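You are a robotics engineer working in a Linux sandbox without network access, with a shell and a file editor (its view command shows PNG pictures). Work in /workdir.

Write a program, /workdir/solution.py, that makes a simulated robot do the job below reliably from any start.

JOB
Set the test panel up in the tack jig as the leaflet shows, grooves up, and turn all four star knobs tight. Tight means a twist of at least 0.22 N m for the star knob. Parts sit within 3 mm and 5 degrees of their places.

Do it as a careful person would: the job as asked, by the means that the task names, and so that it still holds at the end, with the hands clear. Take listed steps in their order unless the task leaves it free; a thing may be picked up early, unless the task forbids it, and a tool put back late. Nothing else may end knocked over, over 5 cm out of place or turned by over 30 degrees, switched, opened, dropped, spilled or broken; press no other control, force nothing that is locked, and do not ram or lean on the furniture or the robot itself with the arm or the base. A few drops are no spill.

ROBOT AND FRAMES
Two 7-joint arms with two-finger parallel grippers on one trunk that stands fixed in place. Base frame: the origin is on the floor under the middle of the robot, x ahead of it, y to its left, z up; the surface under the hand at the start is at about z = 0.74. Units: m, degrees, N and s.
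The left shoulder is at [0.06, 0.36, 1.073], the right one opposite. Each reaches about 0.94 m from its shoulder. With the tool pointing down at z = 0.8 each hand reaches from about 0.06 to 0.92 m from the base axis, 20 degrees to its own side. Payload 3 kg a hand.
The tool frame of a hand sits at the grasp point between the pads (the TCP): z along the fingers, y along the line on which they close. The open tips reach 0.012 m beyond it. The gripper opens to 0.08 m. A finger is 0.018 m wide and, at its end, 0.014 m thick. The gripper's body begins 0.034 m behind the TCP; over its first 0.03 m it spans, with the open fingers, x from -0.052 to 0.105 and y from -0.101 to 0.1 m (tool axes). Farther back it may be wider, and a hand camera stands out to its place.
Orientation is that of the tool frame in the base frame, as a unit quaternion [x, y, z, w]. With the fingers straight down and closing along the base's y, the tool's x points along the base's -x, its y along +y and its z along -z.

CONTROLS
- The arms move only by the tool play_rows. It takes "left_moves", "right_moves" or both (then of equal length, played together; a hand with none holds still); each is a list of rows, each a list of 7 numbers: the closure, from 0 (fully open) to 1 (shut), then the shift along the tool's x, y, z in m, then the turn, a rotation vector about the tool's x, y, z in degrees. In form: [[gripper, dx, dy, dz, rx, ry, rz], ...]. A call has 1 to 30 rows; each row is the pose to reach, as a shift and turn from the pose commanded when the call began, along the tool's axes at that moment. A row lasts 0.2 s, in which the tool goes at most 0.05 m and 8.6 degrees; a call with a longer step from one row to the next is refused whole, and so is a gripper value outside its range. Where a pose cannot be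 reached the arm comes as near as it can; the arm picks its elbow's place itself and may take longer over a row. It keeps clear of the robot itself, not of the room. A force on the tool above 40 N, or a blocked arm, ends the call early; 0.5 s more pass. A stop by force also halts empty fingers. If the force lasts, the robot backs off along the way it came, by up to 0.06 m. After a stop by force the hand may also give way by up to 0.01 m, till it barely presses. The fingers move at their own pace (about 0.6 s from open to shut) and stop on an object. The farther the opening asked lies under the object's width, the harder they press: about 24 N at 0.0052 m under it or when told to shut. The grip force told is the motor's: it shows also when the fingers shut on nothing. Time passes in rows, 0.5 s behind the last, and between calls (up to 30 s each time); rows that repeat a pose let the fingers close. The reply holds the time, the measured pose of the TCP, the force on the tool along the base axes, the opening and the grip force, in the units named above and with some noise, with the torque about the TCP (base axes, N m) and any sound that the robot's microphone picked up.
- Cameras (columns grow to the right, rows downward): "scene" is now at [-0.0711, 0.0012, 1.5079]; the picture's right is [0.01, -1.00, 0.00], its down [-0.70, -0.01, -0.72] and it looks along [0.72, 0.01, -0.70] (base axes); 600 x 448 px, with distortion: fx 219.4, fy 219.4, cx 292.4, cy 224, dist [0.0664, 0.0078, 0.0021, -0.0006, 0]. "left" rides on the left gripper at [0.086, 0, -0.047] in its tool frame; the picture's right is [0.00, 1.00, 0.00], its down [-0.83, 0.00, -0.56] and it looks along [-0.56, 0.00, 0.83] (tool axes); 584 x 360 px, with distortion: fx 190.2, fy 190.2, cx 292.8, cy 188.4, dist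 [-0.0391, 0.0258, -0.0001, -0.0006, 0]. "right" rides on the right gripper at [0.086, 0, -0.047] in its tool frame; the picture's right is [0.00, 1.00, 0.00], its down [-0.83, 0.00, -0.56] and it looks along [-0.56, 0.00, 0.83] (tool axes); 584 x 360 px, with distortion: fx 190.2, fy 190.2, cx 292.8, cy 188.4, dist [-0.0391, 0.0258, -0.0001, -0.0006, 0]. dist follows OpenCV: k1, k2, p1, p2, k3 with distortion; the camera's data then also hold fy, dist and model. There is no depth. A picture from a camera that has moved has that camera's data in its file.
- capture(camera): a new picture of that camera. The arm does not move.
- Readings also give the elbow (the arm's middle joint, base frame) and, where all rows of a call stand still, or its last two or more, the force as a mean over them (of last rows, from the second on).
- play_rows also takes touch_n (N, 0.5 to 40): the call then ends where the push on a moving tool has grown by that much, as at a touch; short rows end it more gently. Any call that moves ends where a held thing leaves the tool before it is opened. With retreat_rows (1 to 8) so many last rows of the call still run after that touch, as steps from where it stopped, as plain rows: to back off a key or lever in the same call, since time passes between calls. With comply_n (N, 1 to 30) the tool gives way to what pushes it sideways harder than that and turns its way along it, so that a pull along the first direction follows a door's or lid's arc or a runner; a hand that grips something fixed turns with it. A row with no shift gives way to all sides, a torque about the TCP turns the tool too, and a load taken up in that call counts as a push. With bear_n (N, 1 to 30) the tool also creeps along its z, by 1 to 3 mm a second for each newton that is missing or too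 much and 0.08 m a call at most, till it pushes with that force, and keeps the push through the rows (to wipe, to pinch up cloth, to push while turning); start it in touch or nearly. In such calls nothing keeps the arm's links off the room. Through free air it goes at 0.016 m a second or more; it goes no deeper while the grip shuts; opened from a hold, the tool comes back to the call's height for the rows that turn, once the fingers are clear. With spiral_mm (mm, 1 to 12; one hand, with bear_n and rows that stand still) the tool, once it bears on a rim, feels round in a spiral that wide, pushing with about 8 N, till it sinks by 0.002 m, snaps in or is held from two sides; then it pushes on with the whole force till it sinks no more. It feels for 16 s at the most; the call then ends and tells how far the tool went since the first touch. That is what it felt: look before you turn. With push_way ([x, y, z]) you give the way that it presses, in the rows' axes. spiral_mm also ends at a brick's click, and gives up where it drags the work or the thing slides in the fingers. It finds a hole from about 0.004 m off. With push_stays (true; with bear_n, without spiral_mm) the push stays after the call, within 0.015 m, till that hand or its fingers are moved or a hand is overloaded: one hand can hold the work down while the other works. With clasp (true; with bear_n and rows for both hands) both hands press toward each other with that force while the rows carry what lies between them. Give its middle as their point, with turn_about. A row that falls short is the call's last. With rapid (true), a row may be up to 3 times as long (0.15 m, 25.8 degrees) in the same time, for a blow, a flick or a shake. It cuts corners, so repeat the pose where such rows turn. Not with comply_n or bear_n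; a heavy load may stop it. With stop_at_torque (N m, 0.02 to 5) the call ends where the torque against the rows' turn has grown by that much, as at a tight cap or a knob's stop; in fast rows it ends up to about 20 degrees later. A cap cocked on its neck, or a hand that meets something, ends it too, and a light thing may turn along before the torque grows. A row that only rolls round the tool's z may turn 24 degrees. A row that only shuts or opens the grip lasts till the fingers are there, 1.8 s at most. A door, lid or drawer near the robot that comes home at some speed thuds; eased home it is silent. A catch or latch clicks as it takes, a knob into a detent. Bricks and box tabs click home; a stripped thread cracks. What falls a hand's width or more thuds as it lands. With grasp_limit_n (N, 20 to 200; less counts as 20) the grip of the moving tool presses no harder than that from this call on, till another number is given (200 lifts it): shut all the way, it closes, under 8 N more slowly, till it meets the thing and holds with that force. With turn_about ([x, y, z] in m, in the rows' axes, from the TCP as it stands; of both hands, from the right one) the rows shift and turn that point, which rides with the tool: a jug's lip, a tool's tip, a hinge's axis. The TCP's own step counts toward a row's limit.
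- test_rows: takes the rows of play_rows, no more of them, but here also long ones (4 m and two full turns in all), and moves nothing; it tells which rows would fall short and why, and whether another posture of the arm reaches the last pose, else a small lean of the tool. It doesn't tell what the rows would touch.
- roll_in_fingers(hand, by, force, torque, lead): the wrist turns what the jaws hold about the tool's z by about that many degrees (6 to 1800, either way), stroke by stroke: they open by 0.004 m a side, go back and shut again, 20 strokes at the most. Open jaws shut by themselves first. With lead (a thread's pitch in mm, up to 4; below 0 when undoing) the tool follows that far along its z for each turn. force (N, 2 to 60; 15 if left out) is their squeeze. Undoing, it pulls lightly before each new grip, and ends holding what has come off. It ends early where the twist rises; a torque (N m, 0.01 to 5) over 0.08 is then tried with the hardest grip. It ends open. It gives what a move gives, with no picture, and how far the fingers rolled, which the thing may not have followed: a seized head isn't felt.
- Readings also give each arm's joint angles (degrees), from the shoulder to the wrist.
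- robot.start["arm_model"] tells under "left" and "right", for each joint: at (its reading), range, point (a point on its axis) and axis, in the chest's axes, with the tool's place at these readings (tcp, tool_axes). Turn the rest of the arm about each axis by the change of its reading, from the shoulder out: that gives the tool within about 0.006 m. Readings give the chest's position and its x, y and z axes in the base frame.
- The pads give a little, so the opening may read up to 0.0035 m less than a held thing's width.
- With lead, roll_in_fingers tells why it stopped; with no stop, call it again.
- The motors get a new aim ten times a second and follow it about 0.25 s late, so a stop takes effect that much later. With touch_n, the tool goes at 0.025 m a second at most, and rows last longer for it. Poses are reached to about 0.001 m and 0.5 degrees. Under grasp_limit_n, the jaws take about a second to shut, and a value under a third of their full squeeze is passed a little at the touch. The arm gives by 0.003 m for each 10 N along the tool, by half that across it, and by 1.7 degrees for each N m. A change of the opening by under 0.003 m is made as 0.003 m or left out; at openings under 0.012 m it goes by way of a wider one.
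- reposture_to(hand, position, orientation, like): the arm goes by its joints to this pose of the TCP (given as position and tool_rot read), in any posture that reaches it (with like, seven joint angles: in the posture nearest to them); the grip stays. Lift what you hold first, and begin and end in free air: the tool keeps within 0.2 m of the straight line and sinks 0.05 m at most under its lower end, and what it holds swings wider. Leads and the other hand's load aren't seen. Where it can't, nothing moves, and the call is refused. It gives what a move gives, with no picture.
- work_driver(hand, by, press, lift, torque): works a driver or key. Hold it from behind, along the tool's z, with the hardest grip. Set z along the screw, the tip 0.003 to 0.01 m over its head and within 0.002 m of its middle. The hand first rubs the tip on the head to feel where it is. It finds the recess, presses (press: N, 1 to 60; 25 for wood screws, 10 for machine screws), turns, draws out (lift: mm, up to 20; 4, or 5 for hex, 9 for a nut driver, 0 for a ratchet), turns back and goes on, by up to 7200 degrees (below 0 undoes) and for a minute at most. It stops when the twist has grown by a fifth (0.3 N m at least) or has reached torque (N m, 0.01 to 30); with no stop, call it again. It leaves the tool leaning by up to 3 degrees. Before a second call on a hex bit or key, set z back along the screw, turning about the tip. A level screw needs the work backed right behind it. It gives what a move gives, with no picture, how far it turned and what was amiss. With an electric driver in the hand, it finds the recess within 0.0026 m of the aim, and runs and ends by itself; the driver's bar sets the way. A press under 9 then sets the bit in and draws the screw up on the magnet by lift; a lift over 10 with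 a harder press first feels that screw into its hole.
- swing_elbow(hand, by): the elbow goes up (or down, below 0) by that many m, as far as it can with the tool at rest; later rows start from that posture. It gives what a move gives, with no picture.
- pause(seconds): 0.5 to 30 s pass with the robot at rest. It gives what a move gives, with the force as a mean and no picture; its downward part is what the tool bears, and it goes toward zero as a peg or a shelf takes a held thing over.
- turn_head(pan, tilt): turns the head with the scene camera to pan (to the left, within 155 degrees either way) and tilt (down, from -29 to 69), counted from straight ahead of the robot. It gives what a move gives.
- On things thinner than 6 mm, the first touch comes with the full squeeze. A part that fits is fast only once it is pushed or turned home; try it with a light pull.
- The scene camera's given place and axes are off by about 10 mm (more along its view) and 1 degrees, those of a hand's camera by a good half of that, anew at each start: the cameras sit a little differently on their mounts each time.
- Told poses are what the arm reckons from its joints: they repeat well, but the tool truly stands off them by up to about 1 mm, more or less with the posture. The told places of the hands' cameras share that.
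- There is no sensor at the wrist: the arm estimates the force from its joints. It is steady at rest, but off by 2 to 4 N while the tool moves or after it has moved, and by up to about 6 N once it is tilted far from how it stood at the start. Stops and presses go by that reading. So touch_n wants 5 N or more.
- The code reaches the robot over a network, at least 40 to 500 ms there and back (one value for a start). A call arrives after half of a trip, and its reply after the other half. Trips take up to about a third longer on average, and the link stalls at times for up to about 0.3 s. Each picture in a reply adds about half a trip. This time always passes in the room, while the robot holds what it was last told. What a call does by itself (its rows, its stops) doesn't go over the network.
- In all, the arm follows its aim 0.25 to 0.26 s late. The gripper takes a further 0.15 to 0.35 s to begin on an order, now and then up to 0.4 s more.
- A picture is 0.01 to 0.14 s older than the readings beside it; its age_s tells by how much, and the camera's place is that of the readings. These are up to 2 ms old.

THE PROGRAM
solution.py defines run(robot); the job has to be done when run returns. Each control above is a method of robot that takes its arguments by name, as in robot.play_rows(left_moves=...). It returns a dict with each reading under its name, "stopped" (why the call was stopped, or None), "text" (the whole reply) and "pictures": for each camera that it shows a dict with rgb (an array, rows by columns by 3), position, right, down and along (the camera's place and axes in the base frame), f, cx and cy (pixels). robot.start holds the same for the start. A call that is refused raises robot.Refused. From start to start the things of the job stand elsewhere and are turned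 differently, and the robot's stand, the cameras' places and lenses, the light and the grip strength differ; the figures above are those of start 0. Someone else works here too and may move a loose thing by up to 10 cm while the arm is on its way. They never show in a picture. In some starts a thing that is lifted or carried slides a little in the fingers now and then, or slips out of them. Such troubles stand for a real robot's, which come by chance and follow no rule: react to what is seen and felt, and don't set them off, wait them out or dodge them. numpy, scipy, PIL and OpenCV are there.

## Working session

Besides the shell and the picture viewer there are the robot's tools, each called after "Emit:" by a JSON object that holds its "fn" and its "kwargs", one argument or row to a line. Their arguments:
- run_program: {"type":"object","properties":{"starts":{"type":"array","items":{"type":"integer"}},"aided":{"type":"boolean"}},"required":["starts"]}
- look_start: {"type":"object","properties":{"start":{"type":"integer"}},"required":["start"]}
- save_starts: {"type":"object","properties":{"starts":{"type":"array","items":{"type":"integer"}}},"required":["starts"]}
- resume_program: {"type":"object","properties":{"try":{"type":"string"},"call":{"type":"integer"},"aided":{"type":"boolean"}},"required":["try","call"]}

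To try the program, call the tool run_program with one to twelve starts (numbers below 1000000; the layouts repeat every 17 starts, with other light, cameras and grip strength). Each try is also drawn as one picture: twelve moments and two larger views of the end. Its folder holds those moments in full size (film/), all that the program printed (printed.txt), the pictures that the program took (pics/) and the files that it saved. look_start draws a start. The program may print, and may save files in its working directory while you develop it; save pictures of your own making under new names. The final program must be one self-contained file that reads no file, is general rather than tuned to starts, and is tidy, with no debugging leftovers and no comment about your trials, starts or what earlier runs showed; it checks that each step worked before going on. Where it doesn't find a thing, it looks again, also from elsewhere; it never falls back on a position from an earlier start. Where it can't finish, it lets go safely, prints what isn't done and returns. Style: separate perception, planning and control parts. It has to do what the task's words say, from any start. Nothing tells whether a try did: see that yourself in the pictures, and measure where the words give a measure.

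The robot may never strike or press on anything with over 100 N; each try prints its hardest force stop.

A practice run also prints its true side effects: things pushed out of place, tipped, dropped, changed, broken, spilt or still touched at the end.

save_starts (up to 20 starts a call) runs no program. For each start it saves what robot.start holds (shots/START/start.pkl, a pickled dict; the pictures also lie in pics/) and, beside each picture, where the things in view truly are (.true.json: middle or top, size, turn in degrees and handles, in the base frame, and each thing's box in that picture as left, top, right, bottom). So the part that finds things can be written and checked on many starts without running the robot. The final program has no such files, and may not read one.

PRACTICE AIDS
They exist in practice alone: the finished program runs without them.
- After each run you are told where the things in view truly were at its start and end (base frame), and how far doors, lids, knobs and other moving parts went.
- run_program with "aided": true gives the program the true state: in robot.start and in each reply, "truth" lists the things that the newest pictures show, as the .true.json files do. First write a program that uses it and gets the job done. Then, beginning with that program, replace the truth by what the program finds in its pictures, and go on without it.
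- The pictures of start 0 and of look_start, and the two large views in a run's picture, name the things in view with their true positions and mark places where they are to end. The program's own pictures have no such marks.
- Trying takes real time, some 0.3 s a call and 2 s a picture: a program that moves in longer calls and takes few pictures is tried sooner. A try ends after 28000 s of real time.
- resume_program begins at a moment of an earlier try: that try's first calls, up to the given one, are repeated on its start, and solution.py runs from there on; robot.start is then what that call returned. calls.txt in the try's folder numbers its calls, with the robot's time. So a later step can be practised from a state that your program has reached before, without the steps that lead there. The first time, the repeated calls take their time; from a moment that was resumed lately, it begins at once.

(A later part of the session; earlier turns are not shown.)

```bash
cd /workdir/dev; cat hdr.py src/10_geometry.py src/20_models.py
```

```text
import itertools
from dataclasses import dataclass, field
from functools import cached_property, lru_cache

import cv2
import numpy as np
from scipy.spatial import ConvexHull
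from scipy.spatial.transform import Rotation
# ======================================================================
# Geometry: poses, cameras and solid models
# ======================================================================

UP = np.array([0.0, 0.0, 1.0])


def unit(v):
    v = np.asarray(v, float)
    return v / np.maximum(np.linalg.norm(v, axis=-1, keepdims=True), 1e-12)


def turn(axis, degrees):
    return Rotation.from_rotvec(unit(axis) * np.radians(degrees)).as_matrix()


def wrap(degrees, period=360.0):
    return (degrees + period / 2) % period - period / 2


class Pose:
    """A rigid placement: rotation matrix R and position p."""

    def __init__(self, p=(0, 0, 0), R=None):
        self.p = np.array(p, float)
        self.R = np.eye(3) if R is None else np.array(R, float)

    @staticmethod
    def flat(x, y, z, yaw=0.0):
        return Pose((x, y, z), turn(UP, yaw))

    @staticmethod
    def twist(v):
        return Pose(v[:3], Rotation.from_rotvec(v[3:]).as_matrix())

    def __matmul__(self, other):
        return Pose(self.p + self.R @ other.p, self.R @ other.R)

    def __call__(self, points):
        return np.asarray(points, float) @ self.R.T + self.p

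    def inv(self):
        return Pose(-self.R.T @ self.p, self.R.T)

    def shifted(self, by):
        return Pose(self.p + by, self.R)

    def raised(self, by):
        return Pose(self.p + UP * by, self.R)

    def turned(self, axis, degrees, about=None):
        about = self.p if about is None else np.asarray(about, float)
        R = turn(axis, degrees)
        return Pose(about + R @ (self.p - about), R @ self.R)

    def angle_to(self, other):
        return float(np.degrees(Rotation.from_matrix(self.R.T @ other.R).magnitude()))

    def toward(self, other, share):
        rotvec = Rotation.from_matrix(self.R.T @ other.R).as_rotvec() * share
        return Pose(self.p + (other.p - self.p) * share, self.R @ Rotation.from_rotvec(rotvec).as_matrix())

    @property
    def yaw(self):
        return float(np.degrees(np.arctan2(self.R[1, 0] - self.R[0, 1], self.R[0, 0] + self.R[1, 1])))

    @property
    def tilt(self):
        return float(np.degrees(np.arccos(np.clip(self.R[2, 2], -1, 1))))


class Lens:
    """Pinhole projection with OpenCV's distortion, in the camera's own axes."""

    def __init__(self, picture):
        self.f = np.array([picture["f"], picture.get("fy", picture["f"])], float)
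        self.c = np.array([picture["cx"], picture["cy"]], float)
        self.dist = np.array(picture.get("dist", np.zeros(5)), float)

    def project(self, q):
        depth = np.maximum(q[..., 2], 1e-3)
        x, y = np.clip(q[..., 0] / depth, -3, 3), np.clip(q[..., 1] / depth, -3, 3)
        k1, k2, p1, p2, k3 = self.dist
        r2 = x * x + y * y
        radial = 1 + r2 * (k1 + r2 * (k2 + r2 * k3))
        u = x * radial + 2 * p1 * x * y + p2 * (r2 + 2 * x * x)
        v = y * radial + p1 * (r2 + 2 * y * y) + 2 * p2 * x * y
        return np.stack([u, v], -1) * self.f + self.c

    def rays(self, pixels):
        K = np.array([[self.f[0], 0, self.c[0]], [0, self.f[1], self.c[1]], [0, 0, 1]])
        stop = (cv2.TERM_CRITERIA_COUNT | cv2.TERM_CRITERIA_EPS, 30, 1e-6)
        xy = cv2.undistortPointsIter(np.asarray(pixels, float).reshape(-1, 1, 2), K, self.dist, None, None, stop)
        return np.column_stack([xy.reshape(-1, 2), np.ones(len(xy))])


class Convex:
    """A convex solid: its corners, face planes (n.x + d <= 0 inside) and edges."""

    def __init__(self, corners, tag=""):
        self.corners = np.array(corners, float)
        self.tag = tag
        hull = ConvexHull(self.corners)
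        planes, face_of = [], []
        for plane in hull.equations:
            same = [i for i, known in enumerate(planes) if known[:3] @ plane[:3] > 1 - 1e-8]
            if not same:
                planes.append(plane)
            face_of.append(same[0] if same else len(planes) - 1)
        self.planes = np.array(planes)
        self.edges = []
        for a, (simplex, neighbours) in enumerate(zip(hull.simplices, hull.neighbors)):
            for k, b in enumerate(neighbours):
                if a < b and face_of[a] != face_of[b]:
                    self.edges.append((*np.delete(simplex, k), face_of[a], face_of[b]))
        self.centre = (self.corners.min(0) + self.corners.max(0)) / 2
        self.extent = np.ptp(self.corners, axis=0) / 2
        self.radius = np.linalg.norm(self.corners - self.centre, axis=1).max()

    def distance(self, points):
        """Signed distance to the nearest face plane: below zero inside."""
        return (points @ self.planes[:, :3].T + self.planes[:, 3]).max(-1)

    def entry(self, eye, ways, grow=0.0):
        """Where the rays eye + t * way enter the solid; inf for those that miss it."""
        start = self.planes[:, :3] @ eye + self.planes[:, 3] - grow
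        slope = ways @ self.planes[:, :3].T
        slope[np.abs(slope) < 1e-12] = 1e-12
        t = -start / slope
        first = np.where(slope < 0, t, -np.inf).max(1)
        last = np.where(slope > 0, t, np.inf).min(1)
        return np.where((first < last) & (last > 0), first, np.inf)


def box(x, y, z, tag=""):
    return Convex([(a, b, c) for a in x for b in y for c in z], tag)


def extrusion(profile, half_length, tag=""):
    """A convex x-z profile drawn out along y."""
    return Convex([(x, y, z) for x, z in profile for y in (-half_length, half_length)], tag)


def lathe(rings, at=(0, 0), sides=20, tag=""):
    """A convex body of revolution about a vertical axis, from (radius, z) rings."""
    angles = np.arange(sides) * 2 * np.pi / sides
    return Convex([(at[0] + r * np.cos(a), at[1] + r * np.sin(a), z) for r, z in rings for a in angles], tag)


class Model:
    """A union of convex solids, with points sampled on the edges that a camera can see."""

    def __init__(self, solids, holes=(), spacing=0.003):
        self.solids = solids
        self.corners = np.vstack([s.corners for s in solids])
        self.radius = np.linalg.norm(self.corners, axis=1).max()
        rows = []
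        for index, solid in enumerate(solids):
            for i, j, fa, fb in solid.edges:
                a, b = solid.corners[i], solid.corners[j]
                na, nb = solid.planes[fa, :3], solid.planes[fb, :3]
                if na[2] < nb[2]:
                    na, nb = nb, na
                count = max(1, int(np.linalg.norm(b - a) / spacing))
                for t in (np.arange(count) + 0.5) / count:
                    rows.append((*(a + (b - a) * t), *unit(b - a), *na, *nb, index))
        rows = np.array(rows)
        rows = rows[~self._at_joint(rows)]
        for x, y, z, radius, facing in holes:
            for a in np.arange(16) * np.pi / 8:
                out = np.array([np.cos(a), np.sin(a), 0])
                rows = np.vstack([rows, (*((x, y, z) + radius * out), *np.cross(UP, out), *(UP * facing), *-out, -1)])
        self.points, self.tangents = rows[:, 0:3], rows[:, 3:6]
        self.upper, self.lower = rows[:, 6:9], rows[:, 9:12]
        self.tags = np.array([solids[int(i)].tag if i >= 0 else "hole" for i in rows[:, 12]])
        self.sharp = (self.upper * self.lower).sum(1) < np.cos(np.radians(32))

    def _at_joint(self, rows):
        """Edge points where one solid merely meets another."""
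        points, na, nb = rows[:, 0:3], rows[:, 6:9], rows[:, 9:12]
        joint = np.zeros(len(rows), bool)
        for index, solid in enumerate(self.solids):
            for out, along in ((na, nb), (nb, na)):
                inward = unit(along - out * (along * out).sum(1, keepdims=True))
                joint |= (solid.distance(points + 1e-4 * (out - inward)) < 0) & (rows[:, 12] != index)
        return joint

    @cached_property
    def skin(self):
        """Points and outward normals spread over the outer faces."""
        rows = []
        for solid in self.solids:
            for plane in solid.planes:
                normal = plane[:3]
                a = unit(np.cross(normal, UP if abs(normal[2]) < 0.9 else (0, 1, 0)))
                axes = np.array([a, np.cross(normal, a)])
                flat = solid.corners[np.abs(solid.corners @ normal + plane[3]) < 1e-7] @ axes.T
                low, size = flat.min(0), np.ptp(flat, axis=0)
                steps = [low[k] + size[k] * (np.arange(n) + 0.5) / n for k, n in enumerate(np.ceil(size / 0.004))]
                points = np.stack(np.meshgrid(*steps), -1).reshape(-1, 2) @ axes - normal * plane[3]
                points = points[(solid.distance(points) < 1e-7) & (self.distance(points + 1e-4 * normal) > 0)]
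                rows.append(np.hstack([points, np.tile(normal, (len(points), 1))]))
        rows = np.vstack(rows)
        return rows[:, :3], rows[:, 3:]

    @cached_property
    def cloud(self):
        return np.vstack([self.skin[0], self.corners, self.points[self.sharp]])

    def distance(self, points):
        return np.min([s.distance(points) for s in self.solids], axis=0)

    def hides(self, pose, eye, points, grow=0.0, slack=0.0006):
        """Which of the points lie behind this model, seen from the eye."""
        back = pose.inv()
        eye = back(eye)
        ways = back(points) - eye
        lengths = np.linalg.norm(ways, axis=1)
        ways = ways / lengths[:, None]
        hidden = np.zeros(len(points), bool)
        in_line = eye @ eye - (ways @ eye) ** 2 < (self.radius + 2 * abs(grow)) ** 2
        for solid in self.solids if in_line.any() else ():
            offset = solid.centre - eye
            near = np.flatnonzero(offset @ offset - (ways @ offset) ** 2 < (solid.radius + 2 * abs(grow)) ** 2)
            if len(near):
                hidden[near] |= solid.entry(eye, ways[near], grow) < lengths[near] - slack
        return hidden
# ======================================================================
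# What the things are like
# ======================================================================
# The jig's frame lies in the middle of the plate's top, x across the planks and y along them.
# A part's frame lies in the middle of its foot, with the axes it has in the jig.

MM = 0.001
SIGNS = (-1, 1)
PLATE_THICKNESS = 0.020
STUD_X, STUD_Y, STUD_TOP = 0.0615, 0.100, 0.075
HOLE_X, HOLE_Y = 0.0845, 0.050
RACK_FLOOR = 0.004


def mm(*values):
    return np.array(values, float) * MM


def jig_model():
    solids = [box(mm(-110, 110), mm(-140, 140), (-PLATE_THICKNESS, 0), "plate")]
    holes = []
    for a in SIGNS:
        solids.append(box(a * mm(58, 70), mm(-75, 75), mm(0, 15), "rail"))
        solids.append(box(mm(-40.5, 40.5), a * mm(111.5, 116.5), mm(0, 5), "frame"))
        solids.append(box(mm(-40.5, 40.5), a * mm(75.5, 80.5), mm(0, 5), "frame"))
        solids.append(box(mm(-8.5, 8.5), a * mm(80.5, 111.5), mm(0, 5), "frame"))
        for b in SIGNS:
            solids.append(box(b * mm(35.5, 40.5), a * mm(80.5, 111.5), mm(0, 5), "frame"))
            solids.append(box(b * mm(36.5, 40.5), a * mm(50, 75.5), mm(0, 5), "frame"))
            solids.append(box(b * mm(13.5, 17.5), a * mm(50, 75.5), mm(0, 5), "frame"))
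            stud = [(0.004, 0), (0.004, STUD_TOP - MM), (0.003, STUD_TOP)]
            solids.append(lathe(stud, (b * STUD_X, a * STUD_Y), 12, "stud"))
            holes.append((b * HOLE_X, a * HOLE_Y, 0, 0.008, 1))
    return Model(solids, holes)


def backing_model():
    shoulders = [extrusion(mm((s * 9, 13), (s * 9, 15), (s * 3, 15), (s * 2, 13)), 0.075) for s in SIGNS]
    return Model([box(mm(-9, 9), mm(-75, 75), mm(0, 13))] + shoulders)


def tab_model():
    halves = [extrusion(mm((0, 0), (s * 13, 0), (s * 13, 37), (s * 2.5, 37), (0, 34.5)), 0.015) for s in SIGNS]
    return Model(halves, spacing=0.002)


def middle_model():
    deck = mm((-22, 11), (22, 11), (22, 20), (20, 22), (-20, 22), (-22, 20))
    return Model([box(mm(-27, 27), mm(-80, 80), mm(0, 11)), extrusion(deck, 0.080)])


def sill_model():
    deck = mm((-25, 11), (25, 11), (25, 22), (-23, 22), (-25, 20))
    return Model([box(mm(-20, 25), mm(-80, 80), mm(0, 11)), extrusion(deck, 0.080),
                  box(mm(3, 25), mm(-80, 80), mm(22, 38))])


def pin_model():
    return Model([lathe(mm((6.5, 0), (7.5, 1), (7.5, 16))), lathe(mm((11, 16), (11, 48.8), (8.8, 51)))], spacing=0.002)


def clamp_model():
    holes = [(0, s * STUD_Y, z, 0.0047, facing) for s in SIGNS for z, facing in ((0.012, 1), (0, -1))]
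    return Model([box(mm(-11, 11), mm(-115, 115), mm(0, 12))], holes)


def knob_model():
    lobe = mm((0, 0), (12.6, -7.25), (18.6, -3.0), (20, -1.2), (20, 1.2), (18.6, 3.0), (12.6, 7.25))
    corners = np.array([(x * k, y * k, z) for x, y in lobe for k, z in ((1, 0.012), (1, 0.0248), (0.94, 0.026))])
    lobes = [Convex(corners @ turn(UP, angle).T) for angle in range(0, 360, 60)]
    return Model(lobes + [lathe(mm((9, 0), (9, 12)), tag="hub")], spacing=0.002)


def rack_model():
    return Model([box(mm(-20, 20), mm(-100, 100), mm(0, 20))])


@lru_cache(maxsize=None)
def gripper_model(opening, with_camera=True):
    """The hand in its tool frame, at this opening."""
    half = opening / 2
    solids = [Convex([mm(s * x, t * 103, z) for s in SIGNS for t in SIGNS for x, z in ((20, -34), (30, -100))], "body"),
              box(mm(-53, -28), mm(-16, 16), mm(-80, -44), "body")]
    if with_camera:
        housing = ((74, -57), (94, -46), (108, -66), (88, -80))
        solids.append(Convex([mm(x, t * 15, z) for t in SIGNS for x, z in housing], "body"))
    for s in SIGNS:
        solids.append(box(mm(-9, 9), (s * half, s * (half + 0.0145)), mm(-7, 12), "finger"))
        shank = ((5, -5), (14.5, -5), (27, -22), (27, -34), (8, -34))
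        solids.append(Convex([(x, s * (half + y * MM), z * MM) for x in mm(-10.5, 10.5) for y, z in shank], "finger"))
    return Model(solids, spacing=0.004)


@dataclass(eq=False)
class Kind:
    """A sort of part: its shape and colour, and the turn about its z that leaves it looking the same."""
    name: str
    model: Model
    colour: str
    period: float

    @cached_property
    def height(self):
        return self.model.corners[:, 2].max()

    @cached_property
    def half(self):
        return self.model.corners[:, :2].max(0)

    @cached_property
    def middle(self):
        return np.array([0, 0, self.height / 2])

    @cached_property
    def is_long(self):
        return self.model.corners[:, 1].max() > 0.05

    @cached_property
    def symmetries(self):
        return [Pose.flat(0, 0, 0, angle) for angle in np.arange(0, 360, self.period)]


JIG = Kind("jig", jig_model(), "dark", 180)
BACKING = Kind("backing bar", backing_model(), "copper", 180)
TAB = Kind("run-off tab", tab_model(), "metal", 180)
MIDDLE = Kind("middle plank", middle_model(), "metal", 180)
SILL = Kind("sill plank", sill_model(), "metal", 360)
PIN = Kind("stop pin", pin_model(), "metal", 18)
CLAMP = Kind("clamp bar", clamp_model(), "blue", 180)
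KNOB = Kind("star knob", knob_model(), "black", 60)
RACK = Kind("pin rack", rack_model(), "yellow", 180)
```

```bash
cd /workdir/dev; cat src/30_edges.py src/40_finding.py
```

```text
# ======================================================================
# Perception: pictures and edge fitting
# ======================================================================

class HandCamera:
    """A hand's camera: where it is said to sit on the tool, and where it is found to sit."""

    def __init__(self, told):
        self.told = told
        self.error = np.zeros(6)
        self.table_tone = None

    @property
    def mount(self):
        return self.told @ Pose.twist(self.error)


def ramp(values, low, high):
    return np.clip((values - low) / (high - low), 0, 1)


def camera_pose(picture):
    u, _, vt = np.linalg.svd(np.array([picture["right"], picture["down"], picture["along"]], float).T)
    return Pose(picture["position"], u @ vt)


class View:
    """One picture with its camera; hand pictures also know the tool's pose and opening."""

    def __init__(self, picture, camera=None, opening=0.08):
        self.lens = Lens(picture)
        self.told = camera_pose(picture)
        self.camera = camera
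        self.opening = opening
        self.rgb = np.asarray(picture["rgb"])[..., :3]
        self.smooth = cv2.GaussianBlur(self.rgb.astype(np.float32), (0, 0), 0.6)
        self.tool = self.told @ camera.told.inv() if camera else None
        self.blockers = [(gripper_model(round(opening, 3), False), self.tool)] if camera else []

    @property
    def pose(self):
        return self.told @ Pose.twist(self.camera.error) if self.camera else self.told

    def project(self, points, pose=None):
        pose = pose or self.pose
        return self.lens.project((points - pose.p) @ pose.R)

    def ground(self, pixels, z):
        """The points at height z that these pixels show."""
        pose = self.pose
        ways = self.lens.rays(pixels) @ pose.R.T
        return pose.p + ways * ((z - pose.p[2]) / np.minimum(ways[:, 2:], -1e-3))

    def frames(self, points, margin=3):
        """Which points fall inside the picture."""
        pose = self.pose
        q = (points - pose.p) @ pose.R
        uv = self.lens.project(q)
        h, w = self.rgb.shape[:2]
        return ((q[..., 2] > 0.02) & (uv[..., 0] > margin) & (uv[..., 0] < w - 1 - margin)
                & (uv[..., 1] > margin) & (uv[..., 1] < h - 1 - margin))

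    def shows(self, points, others=(), grow=0.002):
        """Which points are in the picture and behind neither the gripper nor the other (model, pose) pairs."""
        seen = self.frames(points)
        eye = self.pose.p
        for (model, pose), margin in [(b, grow) for b in self.blockers] + [(o, 0.0) for o in others]:
            index = np.flatnonzero(seen)
            seen[index[model.hides(pose, eye, points[index], margin)]] = False
        return seen

    @cached_property
    def tone(self):
        """Per pixel: log(red / green), log(blue / green) and log(green)."""
        logs = np.log(cv2.GaussianBlur(self.rgb.astype(np.float32), (0, 0), 0.9) + 4)
        return np.dstack([logs[..., 0] - logs[..., 1], logs[..., 2] - logs[..., 1], logs[..., 1]])

    @cached_property
    def colours(self):
        """How much each pixel looks like each material, judged against the table top in the same picture."""
        table = self.camera.table_tone
        for _ in range(2):
            like = self.tone[(np.abs(self.tone - table) < (0.06, 0.08, 0.9)).all(-1)]
            if len(like) > 3000:
                table = np.median(like, axis=0)
        red, blue, light = np.moveaxis(self.tone - table.astype(np.float32), -1, 0)
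        neutral = ramp(blue, 0.10, 0.24) * ramp(blue, 0.58, 0.44)
        return {"metal": neutral * ramp(light, -1.4, -0.9),
                "black": np.maximum(neutral * ramp(light, 0.5, 0.0), ramp(light, -0.8, -1.1) * ramp(red, 0.2, 0.1)),
                "dark": neutral * ramp(light, -0.15, -0.40),
                "blue": ramp(blue, 0.40, 0.60),
                "copper": ramp(red, 0.07, 0.20),
                "yellow": ramp(blue, -0.25, -0.55) * ramp(red, 0.25, 0.12),
                "table": ramp(np.abs(blue), 0.20, 0.10) * ramp(np.abs(red), 0.14, 0.07) * ramp(light, -1.0, -0.7)}

    @cached_property
    def clear(self):
        """A mask of the pixels that the gripper leaves free."""
        h, w = self.rgb.shape[:2]
        pixels = np.stack(np.meshgrid(np.arange(0, w, 2), np.arange(0, h, 2)), -1)
        free = self.shows(self.pose(unit(self.lens.rays(pixels)) * 0.3), grow=0.001).reshape(pixels.shape[:2])
        return cv2.resize(cv2.erode(free.astype(np.float32), np.ones((3, 3)), borderValue=0), (w, h))

    def sample(self, pixels, image=None):
        image = self.smooth if image is None else image
        shape = pixels.shape[:-1]
        flat = pixels.reshape(-1, 2).astype(np.float32)
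        padded = np.zeros((-(-len(flat) // 256) * 256 + 256, 2), np.float32)
        padded[:len(flat)] = flat
        values = cv2.remap(image, padded.reshape(-1, 256, 2), None, cv2.INTER_LINEAR, borderMode=cv2.BORDER_REPLICATE)
        return values.reshape(-1, *image.shape[2:])[:len(flat)].reshape(*shape, *image.shape[2:])


class EdgeSet:
    """The visible edge points of a posed model in one view, and the picture edges found next to them."""

    STEP = 0.5

    def __init__(self, view, model, pose, others=(), choose=None, rim_only=False):
        self.view, self.model = view, model
        points = pose(model.points)
        to_eye = unit(view.pose.p - points)
        facing_upper = ((model.upper @ pose.R.T) * to_eye).sum(1)
        facing_lower = ((model.lower @ pose.R.T) * to_eye).sum(1)
        outline = facing_upper * facing_lower < 0
        usable = outline | (model.sharp & (np.maximum(facing_upper, facing_lower) > 0))
        if choose is not None:
            usable &= choose(model, facing_upper, facing_lower)
        index = np.flatnonzero(usable)
        index = index[view.shows(points[index], [(model, pose), *others])]
        pixels = view.project(points[index])
        along = view.project(points[index] + 0.001 * model.tangents[index] @ pose.R.T) - pixels
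        long_enough = np.linalg.norm(along, axis=1) > 0.15
        self.index, self.pixels, self.along = index[long_enough], pixels[long_enough], unit(along[long_enough])
        self.local = model.points[self.index]
        self.normal = self.along[:, ::-1] * (1, -1)
        front = np.where((facing_upper > 0)[:, None], model.upper, model.lower)[self.index]
        back = np.where((facing_upper > 0)[:, None], model.lower, model.upper)[self.index]
        outward = unit(back - front * (back * front).sum(1, keepdims=True)) @ pose.R.T
        away = view.project(points[self.index] + 0.001 * outward) - self.pixels
        self.normal *= np.where((away * self.normal).sum(1) < 0, -1, 1)[:, None]
        if rim_only and len(self.index):
            beside = view.pose(unit(view.lens.rays(self.pixels + 2 * self.normal)) * 2.0)
            rim = ~model.hides(pose, view.pose.p, beside) | (model.tags[self.index] == "hole")
            self.index, self.pixels, self.along, self.normal, self.local = (
                values[rim] for values in (self.index, self.pixels, self.along, self.normal, self.local))

    def profiles(self, reach, image=None):
        """Picture values across each edge point, from inside the face outward."""
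        offsets = np.arange(-reach - 1, reach + 1.01, self.STEP)
        spots = (self.pixels[:, None, None] + offsets[None, :, None, None] * self.normal[:, None, None]
                 + np.array([-1.0, 0.0, 1.0])[None, None, :, None] * self.along[:, None, None])
        return offsets, self.view.sample(spots, image).mean(2)

    def search(self, reach, polarity=None, floor=3.0):
        """Find the edge near each point. Polarity is +1 for a face brighter than its outside, -1 for darker."""
        offsets, values = self.profiles(reach)
        change = values[:, 2:] - values[:, :-2]
        grey = change.mean(2)
        strength = np.sqrt(grey ** 2 + 4 * ((change - grey[..., None]) ** 2).mean(2))
        if polarity is not None:
            sign = polarity[self.index][:, None]
            strength = np.where(sign == 0, strength, np.maximum(-sign * grey, 0))
        return self._take_peaks(offsets[1:-1], strength, reach, floor)

    def search_colour(self, reach, colour):
        """Find, near each point, where this colour ends."""
        offsets, values = self.profiles(reach + 1, self.view.colours[colour])
        return self._take_peaks(offsets[3:-3], np.maximum(values[:, :-6] - values[:, 6:], 0), reach, 0.15)

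    def _take_peaks(self, offsets, strength, reach, floor):
        inner = strength[:, 1:-1]
        peak = (inner >= strength[:, :-2]) & (inner > strength[:, 2:])
        merit = np.where(peak, np.sqrt(inner), 0) * np.exp(-0.5 * (offsets[1:-1] / (0.7 * reach)) ** 2)
        best = merit.argmax(1) + 1
        rows = np.arange(len(best))
        a, b, c = strength[rows, best - 1], strength[rows, best], strength[rows, best + 1]
        fraction = np.clip(0.5 * (a - c) / np.minimum(a - 2 * b + c, -1e-6), -0.5, 0.5)
        self.offset = offsets[best] + fraction * self.STEP
        self.found = self.pixels + self.offset[:, None] * self.normal
        self.weight = np.where(merit.max(1, initial=0) > 0, np.clip((b - floor) / (3 * floor), 0, 1), 0)
        return self

    def misfit(self, pose, camera=None):
        """Pixels from the model's edges at this pose to the edges that were found."""
        return ((self.view.project(pose(self.local), camera) - self.found) * self.normal).sum(1)

    def matched(self, within=1.0):
        return (np.abs(self.offset) < within) & (self.weight > 0.1)


def robust_fit(misfit, weight, start, spread, scale, rounds=3):
    """Gauss-Newton with Cauchy weights; the parameters are drawn toward zero with the given spreads."""
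    x = np.array(start, float)
    for _ in range(rounds):
        r = misfit(x)
        J = np.column_stack([(misfit(x + step) - r) / 1e-5 for step in np.eye(len(x)) * 1e-5])
        w = weight / (1 + (r / scale) ** 2) / max(scale, 1.0) ** 2
        prior = 1 / np.asarray(spread, float) ** 2
        information = J.T @ (J * w[:, None]) + np.diag(prior)
        x -= np.linalg.solve(information, J.T @ (w * r) + prior * x)
    return x, information
# ======================================================================
# Perception: finding the jig and the parts
# ======================================================================

@dataclass(eq=False)
class Thing:
    kind: Kind
    pose: Pose
    score: float = 0.0

    @property
    def body(self):
        return self.kind.model, self.pose

    @property
    def centre(self):
        return self.pose(self.kind.middle)


class TopView:
    """Several pictures laid over each other as one map of a level plane."""

    CELL = 0.0025

    def __init__(self, views, low, high):
        self.views = views
        xs, ys = (np.arange(low[k], high[k], self.CELL) for k in (0, 1))
        self.cells = np.stack(np.meshgrid(xs, ys, indexing="ij"), -1)

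    def layer(self, colour, z):
        """The share of this colour in each cell at height z; near and steep views count most, unseen cells are 0.4."""
        points = np.dstack([self.cells, np.full(self.cells.shape[:2], z)]).astype(np.float32)
        total, weight = 0.4e-4, 1e-4
        for view in self.views:
            way = view.pose.p - points
            fineness = ramp(way[..., 2] / np.linalg.norm(way, axis=-1) ** 3, 1.5, 40)
            share, clear = np.moveaxis(view.sample(view.project(points), np.dstack([view.colours[colour], view.clear])), -1, 0)
            total, weight = total + fineness * clear * share, weight + fineness * clear
        return (total / weight).astype(np.float32)

    def table_outline(self, z):
        """The convex outline of the table top."""
        mask = cv2.morphologyEx((self.layer("table", z) > 0.6).astype(np.uint8), cv2.MORPH_OPEN, np.ones((7, 7)))
        _, labels, stats, _ = cv2.connectedComponentsWithStats(mask)
        large = np.isin(labels, 1 + np.flatnonzero(stats[1:, 4] > 0.2 * stats[1:, 4].max()))
        return cv2.convexHull(self.cells[large].astype(np.float32))

    def within(self, pose, half):
        return (np.abs((self.cells - pose.p[:2]) @ pose.R[:2, :2]) < half).all(-1)

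    def rectangles(self, colour, z, half, yaws, count, taken=(), least=0.3):
        """The best level poses for a rectangle of this colour and half size, clear of the taken things."""
        share = self.layer(colour, z)
        for thing in taken:
            share[self.within(thing.pose, thing.kind.half + 0.002)] = 0
        reach = int((np.hypot(*half) + 0.012) / self.CELL)
        grid = np.stack(np.meshgrid(*[np.arange(-reach, reach + 1) * self.CELL] * 2, indexing="ij"), -1)
        best, best_yaw = np.full(share.shape, -1.0), np.zeros(share.shape)
        for yaw in yaws:
            beyond = (np.abs(grid @ turn(UP, yaw)[:2, :2]) - half).max(-1)
            inside, ring = ramp(beyond, 0.001, -0.001), ramp(np.abs(beyond - 0.006), 0.005, 0.003)
            score = cv2.filter2D(share, -1, (inside / inside.sum() - ring / ring.sum()).astype(np.float32))
            best_yaw[score > best] = yaw
            best = np.maximum(best, score)
        found = []
        while len(found) < count and best.max() > least:
            cell = np.unravel_index(best.argmax(), best.shape)
            found.append(Pose.flat(*self.cells[cell], z, best_yaw[cell]))
            best[self.within(found[-1], np.array(half) * 1.4 + 0.004)] = -1
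        return found


def nudged(pose, v):
    """The pose shifted by v[0:3] and turned about the vertical by v[3] radians."""
    return Pose(pose.p + v[:3], turn(UP, np.degrees(v[3])) @ pose.R)


def jig_edges(model, facing_upper, facing_lower):
    fittings = np.isin(model.tags, ("frame", "rail", "hole"))
    return (model.upper[:, 2] > 0.99) & (fittings | ((model.tags == "plate") & (facing_lower < 0)))


JIG_POLARITY = np.where(JIG.model.tags == "plate", 0, 1)


def find_jig(views, table_z):
    """The rough pose of the jig: the dark rectangle of its plate."""
    z = table_z + PLATE_THICKNESS
    top = TopView(views, (0.35, -0.5), (1.1, 0.5))
    found = top.rectangles(JIG.colour, z, (0.110, 0.140), np.arange(-45, 46, 3), 1, least=0.35)
    return found[0] if found else None


def calibrate(views, jig):
    """Fit the jig's pose and the camera's mounting error to pictures from several sides; None if they don't agree."""
    camera, x = views[0].camera, np.zeros(10)
    for reach in (12, 12, 9, 7, 5, 4, 3, 2, 2):
        sets = [EdgeSet(view, JIG.model, nudged(jig, x), choose=jig_edges).search(reach, JIG_POLARITY) for view in views]

        def misfit(v):
            return np.concatenate([e.misfit(nudged(jig, v), e.view.told @ Pose.twist(v[4:])) for e in sets])

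        spread = [0.05, 0.05, 0.01, 0.2] + [0.01] * 3 + [0.02] * 3
        x, _ = robust_fit(misfit, np.concatenate([e.weight for e in sets]), x, spread, max(reach / 4, 0.5))
        camera.error = x[4:]
    return nudged(jig, x) if np.concatenate([e.matched() for e in sets]).mean() > 0.8 else None


def top_edges(model, facing_upper, facing_lower):
    return model.upper[:, 2] > 0.6


def telling_edges(kind, pose, view, others):
    """Bright metal mirrors the table in its sides, so only its top shows well; other parts show by their outline."""
    if kind.colour == "metal":
        return EdgeSet(view, kind.model, pose, others, top_edges)
    return EdgeSet(view, kind.model, pose, others, rim_only=True)


def fit_upright(kind, pose, views, others=(), by_colour=True):
    """Slide and turn an upright part till its edges meet those in the pictures, at first perhaps by its colour."""
    x = np.zeros(4)
    views = [v for v in views if v.frames(pose(kind.model.corners)).mean() > 0.3]
    for reach in ((9, 5, 3, 2) if by_colour else (6, 4, 3, 2)) if views else ():
        sets = [telling_edges(kind, nudged(pose, x), view, others) for view in views]
        sets = [e.search_colour(reach, kind.colour) if by_colour and reach > 3 else e.search(reach) for e in sets]
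        x, _ = robust_fit(lambda v: np.concatenate([e.misfit(nudged(pose, v)) for e in sets]),
                          np.concatenate([e.weight for e in sets]), x, (0.01, 0.01, 1e-5, 0.2), max(reach / 4, 0.5), 2)
    pose = nudged(pose, x)
    return Thing(kind, pose, likeness(kind, pose, views, others))


def top_points(kind, pose):
    points, normals = kind.model.skin
    return pose(points[(normals @ pose.R.T)[:, 2] > 0.8])


def likeness(kind, pose, views, others=()):
    """From 0 to 1: how well the pictures show this part at this pose, by its colour and its edges."""
    tops = top_points(kind, pose)
    fills, edges = [], []
    for view in views:
        seen = view.shows(tops, [(kind.model, pose), *others])
        if seen.mean() > 0.25:
            fills.append(view.sample(view.project(tops[seen]), view.colours[kind.colour]))
            e = telling_edges(kind, pose, view, others).search(2.5, floor=3.0)
            edges.append(e.weight * np.exp(-0.5 * (e.offset / 0.9) ** 2))
    if not edges or not len(np.concatenate(edges)):
        return 0.0
    return float(ramp(np.concatenate(fills).mean(), 0.2, 0.8) * np.concatenate(edges).mean())


def is_gone(thing, view, others):
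    """Whether the picture plainly shows bare table where the thing should be."""
    tops = top_points(thing.kind, thing.pose)
    seen = view.shows(tops, [thing.body, *others]) & (np.linalg.norm(tops - view.pose.p, axis=1) < 0.35)
    return seen.mean() > 0.5 and view.sample(view.project(tops[seen]), view.colours["table"]).mean() > 0.45


def guesses(kind, top, table_z, count, taken):
    """Rough poses at which the map shows something like this part's top."""
    half, height, foot = kind.half, kind.height, table_z
    yaws = np.arange(0, 180, 3 if kind.is_long else 15)
    if kind in (MIDDLE, SILL):
        half, height = (0.024, 0.080), 0.027
    elif kind is KNOB:
        half, yaws = (0.015, 0.015), (0,)
    elif kind is PIN:
        half, yaws, foot = (0.009, 0.009), (0,), table_z + RACK_FLOOR
    return [pose.raised(-height) for pose in top.rectangles(kind.colour, foot + height, half, yaws, count, taken, 0.2)]


def best_fit(kinds, guess, views, others):
    """The likeliest part near a rough pose, among these kinds and the turns that look alike from afar."""
    fits = []
    for kind in kinds:
        plank = kind in (MIDDLE, SILL)
        for angle, step in itertools.product({SILL: (0, 180), TAB: (0, 90), KNOB: (0, 20, 40)}.get(kind, (0,)),
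                                             (-0.006, 0, 0.006) if plank else (0,)):
            fits.append(fit_upright(kind, guess @ Pose.flat(step, 0, 0, angle), views, others, by_colour=not plank))
    return max(fits, key=lambda thing: thing.score)


def overlap(a, b):
    return (a.kind.model.distance(a.pose.inv()(b.pose(b.kind.model.cloud))) < -0.003).any()


def stands_alone(thing, views, known):
    """From 0 to 1: whether there is table top round the part, and its looks aren't just those of a known thing."""
    (a, b), steps = thing.kind.half + 0.010, np.linspace(-1, 1, 12)
    ring = thing.pose([point for t in steps for s in SIGNS for point in ((s * a, t * b, 0), (t * a, s * b, 0))])
    tops = top_points(thing.kind, thing.pose)[::3]
    grey = [other.body for other in known if other.kind.colour in ("metal", "black", "dark")]
    around, fresh = [], []
    for view in views:
        spots = ring[view.shows(ring, [thing.body, *(other.body for other in known)])]
        around += list(view.sample(view.project(spots), view.colours["table"] + view.colours["yellow"]))
        behind = view.ground(view.project(tops), thing.pose.p[2])
        if view.shows(tops).mean() > 0.5:
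            fresh.append(view.shows(behind, grey).mean())
    return float(ramp(np.mean(around or [1]), 0.3, 0.6) * ramp(max(fresh, default=0), 0.2, 0.6))


def find_parts(top, table_z, wanted, known=(), least=0.35):
    """Upright parts on the table: up to wanted[kind] of each kind, apart from the known things."""
    found = []
    for group in ((CLAMP, BACKING), (MIDDLE, SILL), (KNOB, TAB, PIN), (RACK,)):
        taken, fits = [*known, *found], []
        others = [thing.body for thing in taken]
        for kinds in [group] if SILL in group else [(kind,) for kind in group]:
            count = sum(wanted.get(kind, 0) for kind in kinds)
            apart = [thing for thing in taken if {thing.kind, kinds[0]} != {PIN, RACK}]
            for guess in guesses(kinds[0], top, table_z, count + 5, apart) if count else ():
                near = sorted(top.views, key=lambda view: np.linalg.norm(view.pose.p - guess.p))[:4]
                if stands_alone(Thing(kinds[0], guess), near, apart) > 0.2:
                    fits.append(best_fit(kinds, guess, near, others))
                    fits[-1].score *= stands_alone(fits[-1], near, apart)
        for thing in sorted(fits, key=lambda thing: -thing.score):
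            room = sum(other.kind is thing.kind for other in found) < wanted.get(thing.kind, 0)
            clash = any(overlap(other, thing) for other in (*known, *found) if {thing.kind, other.kind} != {PIN, RACK})
            if room and thing.score > least and not clash:
                found.append(thing)
    return found


def find_again(thing, views, table_z, known, radius=0.13):
    """A part that is no longer quite where it was: the nearest one of its kind that isn't known yet, or None."""
    size = radius + thing.kind.half.max()
    found = find_parts(TopView(views, thing.pose.p - size, thing.pose.p + size), table_z, {thing.kind: 1}, known)
    return found[0] if found else None


def fit_jig(jig, view, others):
    """The jig's pose as this one picture shows it, which takes out the arm's own error at this place."""
    x = np.zeros(4)
    for reach in (5, 3, 2):
        edges = EdgeSet(view, JIG.model, nudged(jig, x), others, jig_edges).search(reach, JIG_POLARITY)
        x, _ = robust_fit(lambda v: edges.misfit(nudged(jig, v)), 0.3 * edges.weight, x,
                          (0.001, 0.001, 0.0003, 0.01), max(reach / 4, 0.5), 2)
    return nudged(jig, x), edges


def fit_held(kind, held, view, others, reaches=(9, 6, 4, 3, 2)):
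    """The pose in the tool's frame of a part between the pads, which leave it free to slide and swing in their plane."""
    x = np.zeros(6)
    spread = (0.003, 0.0005, 0.0007, 0.01, 0.05, 0.01)
    for reach in reaches:
        edges = EdgeSet(view, kind.model, view.tool @ Pose.twist(x) @ held, others).search(reach)
        x, _ = robust_fit(lambda v: edges.misfit(view.tool @ Pose.twist(v) @ held), 0.3 * edges.weight, x,
                          spread, max(reach / 4, 0.5), 2)
    return Pose.twist(x) @ held, edges


def slipped(kind, held, seen):
    """Whether the part lies in the hand farther from where it was than the pictures can be wrong."""
    return np.linalg.norm(seen(kind.model.corners) - held(kind.model.corners), axis=1).max() > 0.0028
```

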